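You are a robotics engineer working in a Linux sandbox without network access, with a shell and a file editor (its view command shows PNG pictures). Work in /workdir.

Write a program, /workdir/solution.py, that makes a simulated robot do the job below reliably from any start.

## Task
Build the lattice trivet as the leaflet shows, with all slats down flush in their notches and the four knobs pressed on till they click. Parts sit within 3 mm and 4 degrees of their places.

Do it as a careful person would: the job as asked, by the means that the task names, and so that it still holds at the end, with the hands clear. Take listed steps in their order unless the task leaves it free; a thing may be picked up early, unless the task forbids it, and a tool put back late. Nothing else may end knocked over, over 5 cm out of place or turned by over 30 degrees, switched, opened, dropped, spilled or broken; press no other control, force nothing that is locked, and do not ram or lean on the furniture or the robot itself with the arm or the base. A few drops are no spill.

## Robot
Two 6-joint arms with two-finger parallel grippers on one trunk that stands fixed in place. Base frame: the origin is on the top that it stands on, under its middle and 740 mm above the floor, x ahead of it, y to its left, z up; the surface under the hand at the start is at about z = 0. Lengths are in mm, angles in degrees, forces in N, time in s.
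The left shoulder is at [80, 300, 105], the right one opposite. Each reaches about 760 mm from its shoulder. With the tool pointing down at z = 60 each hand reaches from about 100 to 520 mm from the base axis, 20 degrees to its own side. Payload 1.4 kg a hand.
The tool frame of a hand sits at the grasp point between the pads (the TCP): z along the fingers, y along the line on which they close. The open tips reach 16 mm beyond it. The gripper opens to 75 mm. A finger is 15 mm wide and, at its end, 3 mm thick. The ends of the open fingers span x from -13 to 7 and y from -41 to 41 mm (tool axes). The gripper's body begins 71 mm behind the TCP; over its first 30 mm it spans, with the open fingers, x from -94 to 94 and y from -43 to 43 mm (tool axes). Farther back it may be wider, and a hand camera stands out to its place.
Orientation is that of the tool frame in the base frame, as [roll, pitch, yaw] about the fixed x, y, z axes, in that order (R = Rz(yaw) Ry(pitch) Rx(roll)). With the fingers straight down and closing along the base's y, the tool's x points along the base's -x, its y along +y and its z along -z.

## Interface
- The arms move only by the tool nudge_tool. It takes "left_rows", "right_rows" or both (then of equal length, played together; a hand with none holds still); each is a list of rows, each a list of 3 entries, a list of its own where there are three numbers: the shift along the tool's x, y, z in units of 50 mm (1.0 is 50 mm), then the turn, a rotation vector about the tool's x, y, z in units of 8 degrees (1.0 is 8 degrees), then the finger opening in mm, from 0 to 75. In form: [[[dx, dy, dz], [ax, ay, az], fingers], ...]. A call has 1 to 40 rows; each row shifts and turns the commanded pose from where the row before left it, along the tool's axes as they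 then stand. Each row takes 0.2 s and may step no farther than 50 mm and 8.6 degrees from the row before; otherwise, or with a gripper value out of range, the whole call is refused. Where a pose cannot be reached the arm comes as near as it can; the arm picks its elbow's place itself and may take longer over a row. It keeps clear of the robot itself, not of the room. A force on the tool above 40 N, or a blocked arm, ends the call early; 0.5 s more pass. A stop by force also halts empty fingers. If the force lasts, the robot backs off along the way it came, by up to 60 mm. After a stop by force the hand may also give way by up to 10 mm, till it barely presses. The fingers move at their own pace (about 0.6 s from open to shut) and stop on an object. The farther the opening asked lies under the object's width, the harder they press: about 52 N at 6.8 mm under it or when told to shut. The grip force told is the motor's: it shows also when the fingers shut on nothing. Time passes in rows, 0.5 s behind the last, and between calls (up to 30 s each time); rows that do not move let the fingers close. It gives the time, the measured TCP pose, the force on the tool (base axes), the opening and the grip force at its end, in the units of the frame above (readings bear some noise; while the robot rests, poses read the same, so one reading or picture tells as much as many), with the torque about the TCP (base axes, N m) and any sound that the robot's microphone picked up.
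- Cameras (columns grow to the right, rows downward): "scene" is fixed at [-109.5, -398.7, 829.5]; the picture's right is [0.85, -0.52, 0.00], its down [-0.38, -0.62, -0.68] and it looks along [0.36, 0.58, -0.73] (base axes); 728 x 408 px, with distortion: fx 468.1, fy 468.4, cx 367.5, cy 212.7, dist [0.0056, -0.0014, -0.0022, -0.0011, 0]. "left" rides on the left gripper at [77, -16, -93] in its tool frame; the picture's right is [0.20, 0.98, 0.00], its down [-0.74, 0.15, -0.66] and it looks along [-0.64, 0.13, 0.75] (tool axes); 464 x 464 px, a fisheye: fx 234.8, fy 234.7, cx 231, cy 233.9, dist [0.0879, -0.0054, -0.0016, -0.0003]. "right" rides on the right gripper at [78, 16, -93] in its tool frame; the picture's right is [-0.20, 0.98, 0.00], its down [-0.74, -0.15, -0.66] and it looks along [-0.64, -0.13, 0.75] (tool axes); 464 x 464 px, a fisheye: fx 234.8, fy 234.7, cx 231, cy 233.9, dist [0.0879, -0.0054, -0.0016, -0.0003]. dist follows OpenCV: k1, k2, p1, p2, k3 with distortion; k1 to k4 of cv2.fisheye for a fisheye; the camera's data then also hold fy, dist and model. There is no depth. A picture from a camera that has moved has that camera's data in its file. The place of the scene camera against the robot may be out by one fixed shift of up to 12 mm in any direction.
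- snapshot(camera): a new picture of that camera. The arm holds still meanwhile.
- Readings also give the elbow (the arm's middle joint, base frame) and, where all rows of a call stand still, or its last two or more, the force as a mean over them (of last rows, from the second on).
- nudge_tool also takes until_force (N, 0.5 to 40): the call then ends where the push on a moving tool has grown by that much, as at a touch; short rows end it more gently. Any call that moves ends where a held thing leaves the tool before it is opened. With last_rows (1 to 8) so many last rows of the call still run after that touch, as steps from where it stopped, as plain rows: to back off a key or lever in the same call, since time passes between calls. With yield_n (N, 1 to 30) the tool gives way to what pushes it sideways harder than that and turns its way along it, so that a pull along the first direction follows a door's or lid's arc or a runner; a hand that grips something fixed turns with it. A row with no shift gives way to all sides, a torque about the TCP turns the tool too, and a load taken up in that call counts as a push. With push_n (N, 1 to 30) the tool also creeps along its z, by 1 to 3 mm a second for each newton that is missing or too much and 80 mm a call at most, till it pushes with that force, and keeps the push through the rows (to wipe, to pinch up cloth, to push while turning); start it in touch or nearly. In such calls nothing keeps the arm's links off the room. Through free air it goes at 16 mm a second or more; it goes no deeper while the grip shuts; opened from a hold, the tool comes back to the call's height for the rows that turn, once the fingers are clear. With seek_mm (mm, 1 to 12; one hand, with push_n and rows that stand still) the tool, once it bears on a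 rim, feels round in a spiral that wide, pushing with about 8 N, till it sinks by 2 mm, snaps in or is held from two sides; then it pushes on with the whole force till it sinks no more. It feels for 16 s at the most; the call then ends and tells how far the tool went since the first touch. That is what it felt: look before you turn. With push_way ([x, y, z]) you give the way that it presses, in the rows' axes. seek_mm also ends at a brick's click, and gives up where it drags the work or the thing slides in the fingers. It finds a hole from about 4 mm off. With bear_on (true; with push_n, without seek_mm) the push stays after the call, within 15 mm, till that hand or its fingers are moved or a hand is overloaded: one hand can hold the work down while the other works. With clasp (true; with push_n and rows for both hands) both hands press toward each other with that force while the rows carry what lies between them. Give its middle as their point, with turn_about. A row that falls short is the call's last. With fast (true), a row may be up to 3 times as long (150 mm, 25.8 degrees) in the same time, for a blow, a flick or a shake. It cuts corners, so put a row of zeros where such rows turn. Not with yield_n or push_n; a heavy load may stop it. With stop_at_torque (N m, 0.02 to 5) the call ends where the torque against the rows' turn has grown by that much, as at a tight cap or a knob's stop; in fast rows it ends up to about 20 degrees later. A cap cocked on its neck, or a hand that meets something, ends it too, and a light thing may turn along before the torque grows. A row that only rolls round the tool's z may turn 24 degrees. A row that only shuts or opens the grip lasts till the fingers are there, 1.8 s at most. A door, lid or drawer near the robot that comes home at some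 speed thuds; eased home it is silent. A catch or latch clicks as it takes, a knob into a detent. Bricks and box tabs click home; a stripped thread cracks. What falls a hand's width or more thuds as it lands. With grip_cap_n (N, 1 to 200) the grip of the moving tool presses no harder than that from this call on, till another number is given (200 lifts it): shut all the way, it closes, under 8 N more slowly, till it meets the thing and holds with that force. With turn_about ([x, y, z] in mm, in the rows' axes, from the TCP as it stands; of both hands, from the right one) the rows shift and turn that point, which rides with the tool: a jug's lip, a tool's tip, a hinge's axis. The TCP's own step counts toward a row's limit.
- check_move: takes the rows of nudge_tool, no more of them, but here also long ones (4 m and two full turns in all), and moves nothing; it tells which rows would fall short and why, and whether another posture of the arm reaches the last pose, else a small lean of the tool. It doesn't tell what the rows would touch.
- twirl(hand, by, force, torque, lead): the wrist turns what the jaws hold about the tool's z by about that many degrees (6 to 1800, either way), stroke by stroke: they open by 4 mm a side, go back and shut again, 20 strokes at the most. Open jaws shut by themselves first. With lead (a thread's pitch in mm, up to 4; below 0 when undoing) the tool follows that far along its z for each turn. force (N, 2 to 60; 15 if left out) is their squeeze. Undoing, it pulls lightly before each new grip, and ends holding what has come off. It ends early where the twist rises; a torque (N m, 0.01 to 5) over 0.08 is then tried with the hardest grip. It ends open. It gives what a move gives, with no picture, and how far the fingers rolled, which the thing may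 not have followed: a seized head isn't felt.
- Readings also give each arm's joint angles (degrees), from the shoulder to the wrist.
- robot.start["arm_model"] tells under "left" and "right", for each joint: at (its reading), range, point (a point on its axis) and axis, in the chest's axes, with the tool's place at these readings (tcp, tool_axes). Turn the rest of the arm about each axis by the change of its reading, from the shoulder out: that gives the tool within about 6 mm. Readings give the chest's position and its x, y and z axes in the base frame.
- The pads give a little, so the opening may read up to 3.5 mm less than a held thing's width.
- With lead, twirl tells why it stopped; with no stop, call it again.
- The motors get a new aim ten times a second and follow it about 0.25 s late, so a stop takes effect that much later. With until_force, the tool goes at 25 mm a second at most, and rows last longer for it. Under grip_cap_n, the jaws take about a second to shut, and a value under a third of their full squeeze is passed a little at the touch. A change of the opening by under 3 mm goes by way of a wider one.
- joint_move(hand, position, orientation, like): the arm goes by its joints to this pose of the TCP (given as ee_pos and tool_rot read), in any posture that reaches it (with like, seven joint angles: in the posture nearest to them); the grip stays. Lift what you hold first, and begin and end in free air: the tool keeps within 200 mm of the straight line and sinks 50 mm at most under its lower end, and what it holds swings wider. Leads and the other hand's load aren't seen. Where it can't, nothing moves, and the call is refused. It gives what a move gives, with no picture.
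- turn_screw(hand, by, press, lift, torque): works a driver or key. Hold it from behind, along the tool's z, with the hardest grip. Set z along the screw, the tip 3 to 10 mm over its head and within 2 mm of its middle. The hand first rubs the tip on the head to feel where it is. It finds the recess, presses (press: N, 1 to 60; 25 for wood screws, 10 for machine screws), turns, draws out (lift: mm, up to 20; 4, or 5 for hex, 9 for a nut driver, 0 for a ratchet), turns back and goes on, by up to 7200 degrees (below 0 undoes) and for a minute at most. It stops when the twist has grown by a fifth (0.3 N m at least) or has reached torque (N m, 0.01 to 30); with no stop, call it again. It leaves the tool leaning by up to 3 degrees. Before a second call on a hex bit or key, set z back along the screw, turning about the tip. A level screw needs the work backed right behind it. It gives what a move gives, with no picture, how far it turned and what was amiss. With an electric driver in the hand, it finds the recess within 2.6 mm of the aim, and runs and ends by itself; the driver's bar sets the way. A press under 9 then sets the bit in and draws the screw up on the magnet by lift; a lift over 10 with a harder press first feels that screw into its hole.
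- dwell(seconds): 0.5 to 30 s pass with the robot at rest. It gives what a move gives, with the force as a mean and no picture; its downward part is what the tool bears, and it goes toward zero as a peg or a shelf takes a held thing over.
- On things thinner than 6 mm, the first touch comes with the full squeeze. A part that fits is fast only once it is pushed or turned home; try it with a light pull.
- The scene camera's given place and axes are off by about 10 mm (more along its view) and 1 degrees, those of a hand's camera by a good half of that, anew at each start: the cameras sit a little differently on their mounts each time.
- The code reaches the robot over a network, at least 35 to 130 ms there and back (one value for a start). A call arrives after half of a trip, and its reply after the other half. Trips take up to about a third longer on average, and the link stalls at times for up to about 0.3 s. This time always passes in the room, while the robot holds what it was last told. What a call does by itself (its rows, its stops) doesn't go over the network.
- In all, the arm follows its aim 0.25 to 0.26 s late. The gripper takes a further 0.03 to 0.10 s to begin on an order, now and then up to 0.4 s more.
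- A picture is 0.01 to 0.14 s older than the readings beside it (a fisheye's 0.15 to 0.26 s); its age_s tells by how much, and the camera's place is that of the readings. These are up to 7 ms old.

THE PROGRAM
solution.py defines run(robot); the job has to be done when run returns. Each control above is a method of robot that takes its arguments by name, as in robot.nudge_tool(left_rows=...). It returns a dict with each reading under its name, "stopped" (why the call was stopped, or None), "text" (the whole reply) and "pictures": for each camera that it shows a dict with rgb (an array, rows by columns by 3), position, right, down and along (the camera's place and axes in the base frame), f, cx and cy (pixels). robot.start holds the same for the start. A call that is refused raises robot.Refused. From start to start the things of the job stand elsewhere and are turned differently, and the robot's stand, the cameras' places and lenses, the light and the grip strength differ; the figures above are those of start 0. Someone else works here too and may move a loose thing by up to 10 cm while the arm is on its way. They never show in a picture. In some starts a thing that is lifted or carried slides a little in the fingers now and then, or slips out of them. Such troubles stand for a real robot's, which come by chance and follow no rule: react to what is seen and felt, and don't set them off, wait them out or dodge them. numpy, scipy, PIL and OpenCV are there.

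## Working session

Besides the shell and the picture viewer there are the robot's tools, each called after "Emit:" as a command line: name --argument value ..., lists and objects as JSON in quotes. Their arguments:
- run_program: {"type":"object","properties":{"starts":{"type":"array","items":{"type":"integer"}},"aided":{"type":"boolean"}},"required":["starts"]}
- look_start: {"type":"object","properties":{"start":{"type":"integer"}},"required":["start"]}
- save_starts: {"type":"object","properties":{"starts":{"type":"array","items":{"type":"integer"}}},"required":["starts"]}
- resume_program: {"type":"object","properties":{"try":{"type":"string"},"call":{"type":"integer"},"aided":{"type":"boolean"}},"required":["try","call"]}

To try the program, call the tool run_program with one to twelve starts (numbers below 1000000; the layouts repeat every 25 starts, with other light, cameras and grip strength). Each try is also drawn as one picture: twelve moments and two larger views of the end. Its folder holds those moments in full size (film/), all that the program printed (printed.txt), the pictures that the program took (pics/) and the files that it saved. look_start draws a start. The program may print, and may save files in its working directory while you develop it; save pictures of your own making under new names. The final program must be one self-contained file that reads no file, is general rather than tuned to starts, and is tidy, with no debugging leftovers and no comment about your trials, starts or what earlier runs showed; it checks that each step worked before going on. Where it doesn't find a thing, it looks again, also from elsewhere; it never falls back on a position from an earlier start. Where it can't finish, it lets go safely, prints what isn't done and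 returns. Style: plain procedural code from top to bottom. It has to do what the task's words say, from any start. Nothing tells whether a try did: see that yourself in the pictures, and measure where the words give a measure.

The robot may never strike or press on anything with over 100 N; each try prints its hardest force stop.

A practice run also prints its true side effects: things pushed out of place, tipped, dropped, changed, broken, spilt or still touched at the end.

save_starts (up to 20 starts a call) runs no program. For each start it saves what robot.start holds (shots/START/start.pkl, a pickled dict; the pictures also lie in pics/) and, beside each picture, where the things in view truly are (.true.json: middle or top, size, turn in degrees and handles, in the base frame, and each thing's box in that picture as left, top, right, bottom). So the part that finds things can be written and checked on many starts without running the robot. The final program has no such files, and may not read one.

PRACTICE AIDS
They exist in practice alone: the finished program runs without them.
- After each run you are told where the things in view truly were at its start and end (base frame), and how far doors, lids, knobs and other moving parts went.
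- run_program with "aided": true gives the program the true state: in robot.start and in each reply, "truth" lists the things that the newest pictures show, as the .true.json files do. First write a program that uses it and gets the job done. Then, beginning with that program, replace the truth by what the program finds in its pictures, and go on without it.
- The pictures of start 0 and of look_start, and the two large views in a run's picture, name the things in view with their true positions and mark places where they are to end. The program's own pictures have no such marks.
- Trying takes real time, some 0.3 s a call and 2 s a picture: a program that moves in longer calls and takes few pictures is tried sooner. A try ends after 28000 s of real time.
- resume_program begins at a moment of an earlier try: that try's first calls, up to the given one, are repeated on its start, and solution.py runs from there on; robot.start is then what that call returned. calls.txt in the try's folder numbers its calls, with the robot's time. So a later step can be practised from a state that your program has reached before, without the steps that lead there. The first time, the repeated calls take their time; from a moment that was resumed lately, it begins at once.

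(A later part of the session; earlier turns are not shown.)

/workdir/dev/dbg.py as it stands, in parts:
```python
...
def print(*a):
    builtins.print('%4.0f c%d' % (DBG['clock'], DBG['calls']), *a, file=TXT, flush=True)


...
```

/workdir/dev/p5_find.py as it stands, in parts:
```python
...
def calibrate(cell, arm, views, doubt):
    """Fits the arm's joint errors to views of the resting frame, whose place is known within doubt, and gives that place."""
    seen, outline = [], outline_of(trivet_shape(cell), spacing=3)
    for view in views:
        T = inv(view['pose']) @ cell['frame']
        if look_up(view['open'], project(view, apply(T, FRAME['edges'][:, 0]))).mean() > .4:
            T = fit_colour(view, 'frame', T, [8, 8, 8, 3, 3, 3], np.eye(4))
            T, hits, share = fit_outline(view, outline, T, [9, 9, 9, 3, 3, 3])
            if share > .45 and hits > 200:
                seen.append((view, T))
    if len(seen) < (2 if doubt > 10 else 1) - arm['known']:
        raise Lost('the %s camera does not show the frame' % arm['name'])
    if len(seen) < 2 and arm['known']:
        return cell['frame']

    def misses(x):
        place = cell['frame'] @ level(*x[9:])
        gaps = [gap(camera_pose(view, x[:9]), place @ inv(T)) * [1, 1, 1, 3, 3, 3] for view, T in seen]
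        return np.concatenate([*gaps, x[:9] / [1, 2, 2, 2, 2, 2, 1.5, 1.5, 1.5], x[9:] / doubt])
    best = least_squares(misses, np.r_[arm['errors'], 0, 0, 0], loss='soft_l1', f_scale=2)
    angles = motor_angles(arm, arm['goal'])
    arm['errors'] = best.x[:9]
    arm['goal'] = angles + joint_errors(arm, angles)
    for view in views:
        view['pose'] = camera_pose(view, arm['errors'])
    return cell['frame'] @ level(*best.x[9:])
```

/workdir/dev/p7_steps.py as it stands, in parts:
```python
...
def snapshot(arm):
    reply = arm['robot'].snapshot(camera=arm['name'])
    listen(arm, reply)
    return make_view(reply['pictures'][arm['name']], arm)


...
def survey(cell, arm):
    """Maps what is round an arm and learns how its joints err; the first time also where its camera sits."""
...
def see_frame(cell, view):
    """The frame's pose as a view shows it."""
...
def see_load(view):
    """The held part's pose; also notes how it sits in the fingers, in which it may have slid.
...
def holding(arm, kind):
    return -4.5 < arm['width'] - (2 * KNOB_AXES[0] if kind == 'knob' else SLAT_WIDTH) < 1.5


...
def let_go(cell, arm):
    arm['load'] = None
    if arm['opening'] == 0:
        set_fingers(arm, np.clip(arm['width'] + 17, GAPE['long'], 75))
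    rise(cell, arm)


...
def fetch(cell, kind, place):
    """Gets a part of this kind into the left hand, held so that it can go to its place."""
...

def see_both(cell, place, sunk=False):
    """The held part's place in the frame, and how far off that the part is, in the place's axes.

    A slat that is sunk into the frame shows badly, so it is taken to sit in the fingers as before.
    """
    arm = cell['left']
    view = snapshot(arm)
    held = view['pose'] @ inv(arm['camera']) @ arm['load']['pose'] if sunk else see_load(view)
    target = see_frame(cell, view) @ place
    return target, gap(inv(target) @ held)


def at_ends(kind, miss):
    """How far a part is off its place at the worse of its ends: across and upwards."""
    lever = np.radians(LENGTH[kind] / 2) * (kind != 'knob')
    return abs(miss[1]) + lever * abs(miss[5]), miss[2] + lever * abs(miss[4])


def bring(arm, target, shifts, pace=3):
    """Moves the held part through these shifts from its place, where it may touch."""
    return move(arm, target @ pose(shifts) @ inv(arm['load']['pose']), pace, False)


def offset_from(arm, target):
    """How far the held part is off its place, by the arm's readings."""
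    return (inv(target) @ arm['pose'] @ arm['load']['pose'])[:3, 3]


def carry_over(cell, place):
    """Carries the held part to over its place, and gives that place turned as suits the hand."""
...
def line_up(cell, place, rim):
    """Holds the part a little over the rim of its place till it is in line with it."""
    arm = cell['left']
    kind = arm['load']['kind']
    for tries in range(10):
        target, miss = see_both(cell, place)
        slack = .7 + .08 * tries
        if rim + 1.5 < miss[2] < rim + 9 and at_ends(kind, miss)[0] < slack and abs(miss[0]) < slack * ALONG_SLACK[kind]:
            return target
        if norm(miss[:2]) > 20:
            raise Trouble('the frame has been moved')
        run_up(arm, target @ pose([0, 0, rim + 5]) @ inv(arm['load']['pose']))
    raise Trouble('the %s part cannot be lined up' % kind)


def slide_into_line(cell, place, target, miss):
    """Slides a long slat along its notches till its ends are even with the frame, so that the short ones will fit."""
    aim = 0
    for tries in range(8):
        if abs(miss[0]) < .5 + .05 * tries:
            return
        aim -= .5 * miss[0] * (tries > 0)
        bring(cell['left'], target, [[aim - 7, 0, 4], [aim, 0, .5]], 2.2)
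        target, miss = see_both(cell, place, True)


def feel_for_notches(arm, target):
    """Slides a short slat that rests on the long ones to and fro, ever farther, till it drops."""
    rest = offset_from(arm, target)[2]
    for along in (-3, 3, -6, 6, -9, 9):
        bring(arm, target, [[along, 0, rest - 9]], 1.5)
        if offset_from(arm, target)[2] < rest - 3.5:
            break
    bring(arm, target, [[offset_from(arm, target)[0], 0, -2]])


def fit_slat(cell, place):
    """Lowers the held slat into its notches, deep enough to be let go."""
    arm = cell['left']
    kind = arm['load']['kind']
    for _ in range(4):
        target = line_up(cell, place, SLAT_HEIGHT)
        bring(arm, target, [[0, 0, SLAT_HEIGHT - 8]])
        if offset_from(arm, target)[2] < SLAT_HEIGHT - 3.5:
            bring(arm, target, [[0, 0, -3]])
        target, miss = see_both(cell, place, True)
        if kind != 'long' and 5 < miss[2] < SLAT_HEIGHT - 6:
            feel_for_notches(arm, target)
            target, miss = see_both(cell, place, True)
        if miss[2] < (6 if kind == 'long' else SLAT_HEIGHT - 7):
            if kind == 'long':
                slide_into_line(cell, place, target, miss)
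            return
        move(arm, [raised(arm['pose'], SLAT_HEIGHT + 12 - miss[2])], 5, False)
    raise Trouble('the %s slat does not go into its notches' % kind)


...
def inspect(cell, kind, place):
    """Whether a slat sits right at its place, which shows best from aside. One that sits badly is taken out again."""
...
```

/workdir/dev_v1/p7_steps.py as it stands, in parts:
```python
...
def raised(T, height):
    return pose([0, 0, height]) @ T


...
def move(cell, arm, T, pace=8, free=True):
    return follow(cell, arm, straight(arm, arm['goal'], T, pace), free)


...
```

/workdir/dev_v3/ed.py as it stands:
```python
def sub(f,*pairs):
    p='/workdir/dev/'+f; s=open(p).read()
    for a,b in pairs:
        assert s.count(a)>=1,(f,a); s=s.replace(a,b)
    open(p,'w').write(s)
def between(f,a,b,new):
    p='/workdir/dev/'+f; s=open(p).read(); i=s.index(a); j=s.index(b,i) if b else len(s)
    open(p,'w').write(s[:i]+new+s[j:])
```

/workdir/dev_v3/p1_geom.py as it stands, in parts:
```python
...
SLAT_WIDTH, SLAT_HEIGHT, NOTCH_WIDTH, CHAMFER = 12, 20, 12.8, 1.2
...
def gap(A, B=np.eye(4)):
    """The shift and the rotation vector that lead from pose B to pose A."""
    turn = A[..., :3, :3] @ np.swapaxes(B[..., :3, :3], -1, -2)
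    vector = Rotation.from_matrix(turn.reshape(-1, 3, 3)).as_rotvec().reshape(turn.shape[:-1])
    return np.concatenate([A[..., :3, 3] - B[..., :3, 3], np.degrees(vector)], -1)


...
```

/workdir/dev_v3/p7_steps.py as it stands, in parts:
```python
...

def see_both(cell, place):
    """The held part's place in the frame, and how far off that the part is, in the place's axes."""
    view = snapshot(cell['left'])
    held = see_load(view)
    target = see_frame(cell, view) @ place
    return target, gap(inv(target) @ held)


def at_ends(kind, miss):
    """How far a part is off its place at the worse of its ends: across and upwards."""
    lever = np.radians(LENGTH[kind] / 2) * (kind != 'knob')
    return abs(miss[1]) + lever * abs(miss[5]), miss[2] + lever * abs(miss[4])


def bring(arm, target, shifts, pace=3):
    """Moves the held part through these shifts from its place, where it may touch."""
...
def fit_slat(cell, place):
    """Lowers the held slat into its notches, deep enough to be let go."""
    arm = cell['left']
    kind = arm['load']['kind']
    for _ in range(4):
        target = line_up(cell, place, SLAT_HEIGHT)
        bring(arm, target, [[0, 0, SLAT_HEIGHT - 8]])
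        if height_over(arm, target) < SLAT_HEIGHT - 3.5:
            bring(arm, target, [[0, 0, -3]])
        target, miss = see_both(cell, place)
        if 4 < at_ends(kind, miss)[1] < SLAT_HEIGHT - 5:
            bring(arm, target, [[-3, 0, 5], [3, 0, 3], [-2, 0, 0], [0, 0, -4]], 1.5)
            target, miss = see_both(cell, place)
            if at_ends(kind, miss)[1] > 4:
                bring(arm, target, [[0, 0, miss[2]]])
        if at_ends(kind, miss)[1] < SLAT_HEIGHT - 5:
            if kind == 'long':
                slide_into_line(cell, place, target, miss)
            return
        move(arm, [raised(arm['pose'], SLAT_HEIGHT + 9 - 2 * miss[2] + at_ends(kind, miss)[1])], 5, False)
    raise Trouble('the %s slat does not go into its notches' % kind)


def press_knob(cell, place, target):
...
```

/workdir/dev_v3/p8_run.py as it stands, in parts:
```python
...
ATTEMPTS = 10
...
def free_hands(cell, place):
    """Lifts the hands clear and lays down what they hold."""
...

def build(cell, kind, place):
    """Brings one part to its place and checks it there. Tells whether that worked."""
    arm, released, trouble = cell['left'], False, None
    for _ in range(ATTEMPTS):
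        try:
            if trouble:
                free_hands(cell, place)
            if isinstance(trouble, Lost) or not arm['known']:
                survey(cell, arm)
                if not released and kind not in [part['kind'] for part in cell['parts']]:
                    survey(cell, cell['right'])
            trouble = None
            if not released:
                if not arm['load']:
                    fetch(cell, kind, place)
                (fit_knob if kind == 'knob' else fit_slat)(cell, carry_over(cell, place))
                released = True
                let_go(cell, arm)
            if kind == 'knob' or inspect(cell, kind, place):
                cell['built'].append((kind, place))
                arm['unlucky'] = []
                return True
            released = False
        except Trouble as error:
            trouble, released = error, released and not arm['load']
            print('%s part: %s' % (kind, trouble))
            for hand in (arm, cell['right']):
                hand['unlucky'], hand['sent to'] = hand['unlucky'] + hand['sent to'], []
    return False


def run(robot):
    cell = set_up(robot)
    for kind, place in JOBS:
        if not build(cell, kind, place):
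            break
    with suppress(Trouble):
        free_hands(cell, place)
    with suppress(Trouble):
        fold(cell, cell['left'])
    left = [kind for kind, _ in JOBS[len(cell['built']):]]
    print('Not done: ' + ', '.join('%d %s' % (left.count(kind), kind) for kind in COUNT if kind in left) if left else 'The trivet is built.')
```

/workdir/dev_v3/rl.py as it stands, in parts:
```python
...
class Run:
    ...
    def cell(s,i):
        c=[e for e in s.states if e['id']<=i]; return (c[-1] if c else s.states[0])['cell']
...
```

```bash
cd /workdir; export OMP_NUM_THREADS=1 OPENBLAS_NUM_THREADS=1; python3 - <<'E'
exec(open('dev/ed.py').read())
between('p7_steps.py','def see_both(cell','def at_ends','''def see_both(cell, place):
    """The held part's place in the frame, and how far off that the part is, in the place's axes.

    A slat that is sunk into the frame shows badly, so it is taken to sit in the fingers as before.
    """
    arm = cell['left']
    view = snapshot(arm)
    target = see_frame(cell, view) @ place
    miss = gap(inv(target) @ view['pose'] @ inv(arm['camera']) @ arm['load']['pose'])
    if arm['load']['kind'] == 'knob' or miss[2] > 6:
        miss = gap(inv(target) @ see_load(view))
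    return target, miss


''')
sub('p7_steps.py',('see_both(cell, place, True)','see_both(cell, place)'),
('''    for along in (-3, 3, -6, 6, -9, 9):
        bring(arm, target, [[along, 0, rest - 9]], 1.5)
''','''    for along in (-3, 3, -6, 6, -1):
        bring(arm, target, [[along, 0, rest - 10]], 1.5)
'''),('''    bring(arm, target, [[offset_from(arm, target)[0], 0, -2]])
''','''    bring(arm, target, [offset_from(arm, target) * [1, 0, 1] - [0, 0, 1]])
'''),
('''        if kind != 'long' and 5 < miss[2] < SLAT_HEIGHT - 6:
            feel_for_notches(arm, target)
            target, miss = see_both(cell, place)
        if miss[2] < (6 if kind == 'long' else SLAT_HEIGHT - 7):
            if kind == 'long':
                slide_into_line(cell, place, target, miss)
            return
        move(arm, [raised(arm['pose'], SLAT_HEIGHT + 12 - miss[2])], 5, False)
''','''        if at_ends(kind, miss)[1] < SLAT_HEIGHT - 5:
            if kind == 'long':
                slide_into_line(cell, place, target, miss)
            elif miss[2] > 6:
                feel_for_notches(arm, target)
            return
        move(arm, [raised(arm['pose'], SLAT_HEIGHT + 9 - 2 * miss[2] + at_ends(kind, miss)[1])], 5, False)
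'''))
sub('p5_find.py',('''    if len(seen) < (2 if doubt > 10 else 1) - arm['known']:
''','''    if len(seen) < (2 if doubt > 10 and not arm['known'] else 1):
'''),('''    if len(seen) < 2 and arm['known']:
        return cell['frame']
''','''    spread = np.array([1, 2, 2, 2, 2, 2, 1.5, 1.5, 1.5]) / (4 if arm['known'] else 1)
'''),("x[:9] / [1, 2, 2, 2, 2, 2, 1.5, 1.5, 1.5]","(x[:9] - arm['errors']) / spread"))
between('p8_run.py','def build(cell','def run(','''def build(cell, kind, place):
    """Brings one part to its place and checks it there. Tells whether that worked."""
    arm, left_there, trouble = cell['left'], False, None
    for _ in range(ATTEMPTS):
        try:
            if trouble:
                left_there &= not (arm['load'] and holding(arm, kind))
                free_hands(cell, place)
            if isinstance(trouble, Lost) or not arm['known']:
                survey(cell, arm)
                if not left_there and kind not in [part['kind'] for part in cell['parts']]:
                    survey(cell, cell['right'])
            trouble = None
            if not left_there:
                if not arm['load']:
                    fetch(cell, kind, place)
                turned = carry_over(cell, place)
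                left_there = kind != 'knob'
                (fit_knob if kind == 'knob' else fit_slat)(cell, turned)
                left_there = True
                let_go(cell, arm)
            if kind == 'knob' or inspect(cell, kind, place):
                cell['built'].append((kind, place))
                arm['unlucky'] = []
                return True
            left_there = False
        except Trouble as error:
            trouble = error
            print('%s part: %s' % (kind, trouble))
            for hand in (arm, cell['right']):
                hand['unlucky'], hand['sent to'] = hand['unlucky'] + hand['sent to'], []
    return False


''')
E
sed -n 1,200p dev/fake.py
```

```text
# offline stand-in: python3 dev/fake.py LAYOUT [seed] [faults: m(ove) s(lide) d(rop) f(rame)]
import sys,os,pickle,glob,time,json
n=int(sys.argv[1]); seed=int(sys.argv[2]) if len(sys.argv)>2 else 0; faults=sys.argv[3] if len(sys.argv)>3 else ''
src=''.join(open(f).read()+'\n' for f in sorted(glob.glob('/workdir/dev/p[0-9]_*.py')))+open('/workdir/dev/dbg.py').read()
for x in sys.argv[4:]: src+=open('/workdir/dev/'+x).read()
d='/tmp/fake/%d_%d%s'%(n,seed,faults); os.system('rm -rf '+d); os.makedirs(d); os.chdir(d); open('s.py','w').write(src)
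exec(compile(src,d+'/s.py','exec'),globals())
rg=np.random.default_rng(seed*100+n)
LAY=pickle.load(open('/workdir/dev/lay.pkl','rb'))[n]
G=np.array([-.15,-.44]); BR={'table':140,'knob':200,'pale':175,'frame':85,'long':48,'red':45}
RGB={k:BR[k]*np.exp([G[0]+c[0],0,G[1]+c[1]]) for k,c in COLOURS.items()}
LIGHT=np.array([.35,.2,.9])
class Robot:
    class Refused(Exception): pass
    def __init__(s):
        s.start=pickle.load(open('/workdir/shots/%d/start.pkl'%n,'rb')); s.clock=0; s.pics=0
        s.arms={k:make_arm(s,k) for k in('left','right')}
        for k,a in s.arms.items():
            a['errors']=rg.normal(0,[.3,.4,.4,.6,1.8,1.8,.2,.3,.3]); a['camera']=a['given camera']@pose(rg.normal([0,0,9],2.5),rg.normal(0,.3,3)); a['held']=None; a['sound']=''
            p=s.start['pictures'][k]; v,u=np.indices((464,464)); x,y=(u-p['cx'])/p['f'],(v-p['cy'])/p['fy']; r=np.hypot(x,y)+1e-9
            th=np.linspace(0,1.7,400); th=np.interp(r,th*np.polyval([*p['dist'][3::-1],1],th**2),th)
            a['rays']=np.stack([np.sin(th)*x/r,np.sin(th)*y/r,np.cos(th)],-1).astype(np.float32); a['tp']=s.true(a,a['read q'])
        s.frame=LAY['frame']; s.parts=[dict(kind=p['kind'],pose=p['pose'].copy(),inside=False) for p in LAY['parts']]; s.todo={f:rg.integers(0,13) for f in faults}; s.picks=0
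    def true(s,a,q): return tool_pose(a,q+joint_errors(a,q))
    def reply(s,stopped=None):
        r={'stopped':stopped,'clock':s.clock,'text':'ok'}
        for k,a in s.arms.items():
            T=tool_pose(a,a['read q']); r['text']+=a['sound']; r.update({'heard':'snap'} if a['sound'] else {}); a['sound']=''
            r.update({k+'_ee_pos':list(T[:3,3].round(1)),k+'_tool_rot':list(Rotation.from_matrix(T[:3,:3]).as_euler('xyz',degrees=True).round(1)),k+'_grip_width':a['width'],k+'_contact_force':[0,0,round(a.get('F',0),1)]})
        return r
    def check_move(s,**k): return {'text':'fine'}
    def joint_move(s,hand,position,orientation,like):
        s.arms[hand]['aim']=pose(position,np.degrees(Rotation.from_euler('xyz',orientation,degrees=True).as_rotvec())); s.clock+=.9; return s.reply()
    def place_of(s,p,T):
        best=None
        for kind,pl in JOBS:
            if kind!=p['kind']: continue
            for h in (np.eye(4),HALF_TURN):
                t=s.frame@pl@h; m=gap(inv(t)@T)
                if kind=='knob': m[3:]=0
                if best is None or norm(m[:2])+abs(m[5])<norm(best[1][:2])+abs(best[1][5]): best=t,m
        return best
    def support(s,p,T):
        t,m=s.place_of(p,T); k=p['kind']; rim=8 if k=='knob' else 20
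        loc=apply(inv(s.frame)@T,grid(np.linspace(-.5,.5,21)*LENGTH[k],[0],[0]))
        if not((abs(loc[:,0])<128)&(abs(loc[:,1])<103)).any(): p['inside']=False; return T,max(0,-T[2,3])
        if m[2]>rim: p['inside']=False; return T,0
        if not p['inside']:
            p['inside']=(norm(m[:2])<2.2) if k=='knob' else (at_ends(k,m)[0]<1.5 and abs(m[0])<10)
            if not p['inside']: return T,rim-m[2]
        floor=0
        if k in('pale','red'):
            off=max([abs(s.place_of(o,o['pose'])[1][0]) for o in s.parts if o['kind']=='long' and o['inside']]+[0])
            if (abs(m[0])>1.7 and p.get('z',20)>9) or off>1.5: floor=10
        p['z']=max(m[2],floor)
        if k=='knob': return pose([*(t[:2,3]-T[:2,3]),0])@T,max(0,-m[2])
        return t@pose([m[0] if k=='long' or p['z']>9 else np.clip(m[0],-.5,.5),np.clip(m[1],-.3,.3),m[2]],[m[3],m[4],np.clip(m[5],-.05,.05)]),max(0,floor-m[2])
    def row(s,a,row):
        if norm(row[0])>1.001 or norm(row[1])>8.6/8: raise s.Refused('row too long %s'%row)
        a['aim']=a['aim']@pose(np.array(row[0])*50,np.array(row[1])*8); cmd,sp=solve(a,a['aim'])
        if sp<-3: print('FAKE out of reach',sp)
        q=a.get('free',a['read q']); band=np.array([.55,.7,.7,.8,.9,.8]); e=cmd-q; moving=abs(e)>band+.12
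        a['free']=q=np.where(moving,cmd-np.sign(e)*(band+rg.normal(0,.09,6)),q); T=s.true(a,q); a['F']=0; p=a['held']
        if p:
            P,up=s.support(p,T@a['rel']); p['pose']=raised(P,up); T=p['pose']@inv(a['rel']); a['F']=up*1.1; q=motor_angles(a,solve(a,T)[0])
            if p['kind']=='knob' and p['inside'] and a['F']>9 and not p.get('click') and s.place_of(p,p['pose'])[1][2]<1: p['click']=True; a['sound']='\nheard: snap'
        low=apply(T,grid([7,-3.9],[-a['width']/2,a['width']/2],[17.1]))[:,2].min()
        if low<0: T=raised(T,-low); q=motor_angles(a,solve(a,raised(T,.12*low))[0]); a['F']=-low*1.1
        a['read q']=q; a['tp']=T; s.clock+=.2
        if p and p['pose'][2,3]>35 and rg.random()<.08:
            if s.todo.get('s',99)<s.picks: del s.todo['s']; a['rel']=pose([rg.normal(0,3),0,rg.normal(2,2)],[0,rg.normal(0,3)*(p['kind']!='knob'),0])@a['rel']; print('FAKE slide')
            if s.todo.get('d',99)<s.picks: del s.todo['d']; print('FAKE drop'); s.drop(a); a['width']=0; return 'the held thing left the tool'
        if not p and row[2]>0:
            near=min(s.parts,key=lambda o:norm(o['pose'][:3,3]-T[:3,3]))
            if s.todo.get('m',99)<=s.picks and T[2,3]<100 and norm(near['pose'][:3,3]-T[:3,3])<110 and not near['inside']:
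                for _ in range(200):
                    P=pose([*rg.uniform(-70,70,2),0])@near['pose']; sp=lambda k,P:apply(P,grid(np.linspace(-.5,.5,21)*LENGTH[k],[0],[0]))
                    if all(norm(sp(near['kind'],P)[:,None]-sp(o['kind'],o['pose']),axis=2).min()>25 for o in s.parts if o is not near) and s.support(dict(near),P)[1]==0 and apply(inv(LAY['leaflet']),sp(near['kind'],P))[:,0].max()<-15 and distance(s.arms['left'],sp(near['kind'],P)).min()>120: near['pose']=P; print('FAKE moved',near['kind']); del s.todo['m']; break
        if p and s.todo.get('f',99)<s.picks and 150<norm(T[:2,3]-s.frame[:2,3])<220:
            M=pose([*rg.uniform(-35,5,2),0]); s.frame=M@s.frame; del s.todo['f']; print('FAKE frame moved',M[:2,3])
            for o in s.parts:
                if o['inside']: o['pose']=M@o['pose']
        if p and row[2]>a['width']+1: s.drop(a)
        if not a['held']:
            for o in s.parts:
                w=21 if o['kind']=='knob' else 12; pad=apply(inv(o['pose'])@T,[[0,0,10]])[0]
                if row[2]<w<a['width'] and abs(pad[0])<LENGTH[o['kind']]/2-3 and 0<pad[2]<24 and abs(pad[1])<(a['width']-w)/2:
                    a['held']=o; a['rel']=between_pads(o['kind'],inv(T)@o['pose']); a['width']=w-.7; s.picks+=1; print('FAKE gripped at',pad); break
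            else: a['width']=row[2]
        pts=apply(T,hand_points(a,a['width']))
        if pts[:,2].min()<-2: print('FAKE hand in table',pts[:,2].min())
        if a['F']>40: return 'force'
    def drop(s,a):
        p=a['held']; a['held']=None; t,m=s.place_of(p,p['pose'])
        if p['inside'] and m[2]<19:
            P,up=s.support(p,t@pose([m[0],m[1],0])); p['pose']=raised(P,up)
        else:
            P=level(*p['pose'][:2,3],yaw_of(p['pose'])); print('FAKE released at height',p['pose'][2,3]); p['pose']=raised(P,28*(s.support(dict(p),P)[1]>0)); p['inside']=False
    def nudge_tool(s,left_rows=None,right_rows=None):
        a=s.arms['left' if left_rows else 'right']; s.clock+=.6; assert len(left_rows or right_rows)<=40; json.dumps(left_rows or right_rows)
        for row in left_rows or right_rows:
            why=s.row(a,row)
            if why: a['aim']=tool_pose(a,a['read q']); return s.reply(why)
        return s.reply()
    def snapshot(s,camera):
        a=s.arms[camera]; pic=dict(s.start['pictures'][camera]); C=a['tp']@a['camera']; view=dict(pic,pose=C); s.pics+=1
        D=a['rays']@C[:3,:3].T.astype(np.float32); eye=C[:3,3]; depth=np.where(D[...,2]<-.01,-eye[2]/np.minimum(D[...,2],-.01),1e5); im=np.where((depth<1100)[...,None],RGB['table'],[70,70,80]).astype(np.float32); isheld=np.zeros(depth.shape,bool)
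        def window(T,lo,hi):
            px=pixels_of(view,apply(T,grid(*[np.linspace(lo[i],hi[i],2+int((hi[i]-lo[i])/25)) for i in range(3)]))); u0,v0=np.clip(px.min(0)-3,0,464).astype(int); u1,v1=np.clip(px.max(0)+4,0,464).astype(int); return np.s_[v0:v1,u0:u1]
        def put(w,t,hit,N,col,held):
            hit=hit&(t<depth[w])&(t>0); depth[w][hit]=t[hit]; im[w][hit]=col*(.55+.45*np.clip(N[hit]@LIGHT,-.3,1))[:,None]; isheld[w][hit]=held
        def boxes(T,bs,col,held=False):
            e=apply(inv(T),[eye])[0].astype(np.float32)
            for lo,hi in np.float32(bs):
                w=window(T,lo,hi); d=D[w]@T[:3,:3].astype(np.float32)+1e-9
                if d.size==0: continue
                A,B=(lo-e)/d,(hi-e)/d; en=np.minimum(A,B); ex=np.maximum(A,B); t=np.maximum(np.maximum(en[...,0],en[...,1]),en[...,2])
                put(w,t,t<np.minimum(np.minimum(ex[...,0],ex[...,1]),ex[...,2]),(-np.sign(d)*(en==t[...,None]))@T[:3,:3].T,col,held)
        boxes(s.frame,FRAME['boxes'],RGB['frame']); boxes(LAY['leaflet']@SHEET,[[[0,-210,0],[2,210,297]]],RGB['knob']*1.2)
        for p in s.parts:
            if p['kind']!='knob': boxes(p['pose'],SHAPES[p['kind']]['boxes'],RGB[p['kind']],p is a['held']); continue
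            w=window(p['pose'],[-11,-11,0],[11,11,22]); M=p['pose'][:3,:3]/KNOB_AXES; c=(apply(p['pose'],[KNOB_MIDDLE])[0]-eye)@M; d=D[w]@M; A=(d*d).sum(-1); b=d@c; disc=b*b-A*(c@c-1); t=(b-np.sqrt(disc.clip(0)))/A
            put(w,t,disc>0,(d*t[...,None]-c)@p['pose'][:3,:3].T*.5+[0,0,.5],RGB['knob'],p is a['held'])
        im2=im.copy()
        for side in(-1,1):
            f,b=finger_lines(a['width'],side); m=np.zeros((464*4,464*4),np.uint8)
            for i in range(5):
                c=np.vstack([f[i:i+2],b[i:i+2],f[i:i+2]*[1,0,1]+[0,side*a['width']/2,0]])
                cv2.fillPoly(m,[cv2.convexHull(np.round((project(view,apply(inv(a['camera']),c))+.5)*4-.5).astype(np.int32))],255)
            m=cv2.resize(m,(464,464),interpolation=cv2.INTER_AREA)[...,None]/255; im2=im2*(1-m)+m*25
        im2[isheld]=im[isheld]; pic['rgb']=np.clip(blurred(im2,.7)+rg.normal(0,1.5,im.shape),0,255).astype(np.uint8); s.clock+=.15
        return {'pictures':{camera:pic},'text':'','stopped':None}
R=Robot(); t=time.time()
def _true_err(kind,T,view):
    a=R.arms[view['arm']['name']]; Tt=a['tp']@a['camera']@inv(view['pose'])@T
    c=[gap(inv(p['pose']@h)@Tt) for p in R.parts if p['kind']==kind for h in (np.eye(4),HALF_TURN)]
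    m=min(c,key=lambda m:norm(m)); return m*([1]*3+[kind!='knob']*3)
traced('measure',lambda r,view,kind,*a: r is not None and print('  TRUE measure',_true_err(kind,r,view)))
traced('see_load',lambda r,view: print('  TRUE load',_true_err(view['arm']['load']['kind'],r,view)))
traced('see_placed',lambda r,cell,view,kind,place: r is not None and print('  TRUE placed',_true_err(kind,r[0],view)))
traced('survey',lambda r,cell,arm: print('  TRUE errors',R.arms[arm['name']]['errors'],'camera err',gap(arm['camera'],R.arms[arm['name']]['camera']),'frame err',gap(cell['frame'],R.frame)))
if os.environ.get('JOBS'): JOBS_ALL=JOBS; _run=lambda robot:[build(c,*j) for c in [set_up(robot)] for j in eval(os.environ['JOBS'])]
run(R)
ok=[p['inside'] and norm(R.place_of(p,p['pose'])[1][:3])<2 for p in R.parts]
builtins.print('layout',n,faults,'done %d/13'%sum(ok),'clock %.0f pics %d cpu %.0f'%(R.clock,R.pics,time.time()-t),'|',os.popen("grep -h 'FAKE [hosdmf]\\|part: \\|Error' log.txt | cut -c1-90 | head -8 | tr '\\n' ';'").read())
```

```bash
cd /workdir; ls; ls dev; wc -l dev/p*.py; ls runs | tail -20
```

```text
dev
dev_v1
dev_v2
dev_v3
pics
runs
shots
solution.py
start0
X0.pkl
a.png
a0.png
a22.png
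a5.png
b.png
base0.py
base1.py
build.py
cal.pkl
cal2.pkl
dbg.py
ed.py
env.py
fake.py
fit0.pkl
lay.pkl
lay.py
lg.sh
maps.py
mont.py
o1.txt
o2.txt
p1_geom.py
p2_arm.py
p3_see.py
p4_move.py
p5_find.py
p6_plan.py
p7_steps.py
p8_run.py
plot.py
rl.py
show.py
sm.py
t1.py
t10.py
t11.py
t12.py
t13.py
t14.py
t15.py
t16.py
t17.py
t18.py
t19.py
t2.py
t20.py
t21.py
t22.py
t23.py
t24.py
t25.py
t26.py
t27.py
t28.py
t29.py
t3.py
t30.py
t31.py
t32.py
t33.py
t34.py
t35.py
t36.py
t37.py
t38.py
t39.py
t4.py
t40.py
t41.py
t42.py
t5.py
t6.py
t7.py
t8.py
t9.py
tk.py
tour0.pkl
tour22.pkl
tour5.pkl
v0.py
x_all.py
x_all_015.py
x_none.py
x_one.py
x_scan.py
x_survey.py
zoom.py
   85 dev/p1_geom.py
  126 dev/p2_arm.py
  270 dev/p3_see.py
   96 dev/p4_move.py
  297 dev/p5_find.py
  237 dev/p6_plan.py
  401 dev/p7_steps.py
   81 dev/p8_run.py
   17 dev/plot.py
 1610 total
015_start23
015_start3
015_start5
015_start7
015_start8
016_start11
016_start12
016_start14
016_start16
016_start17
016_start18
016_start19
016_start22
016_start24
016_start4
016_start6
016_start9
f0
f1
f5
```

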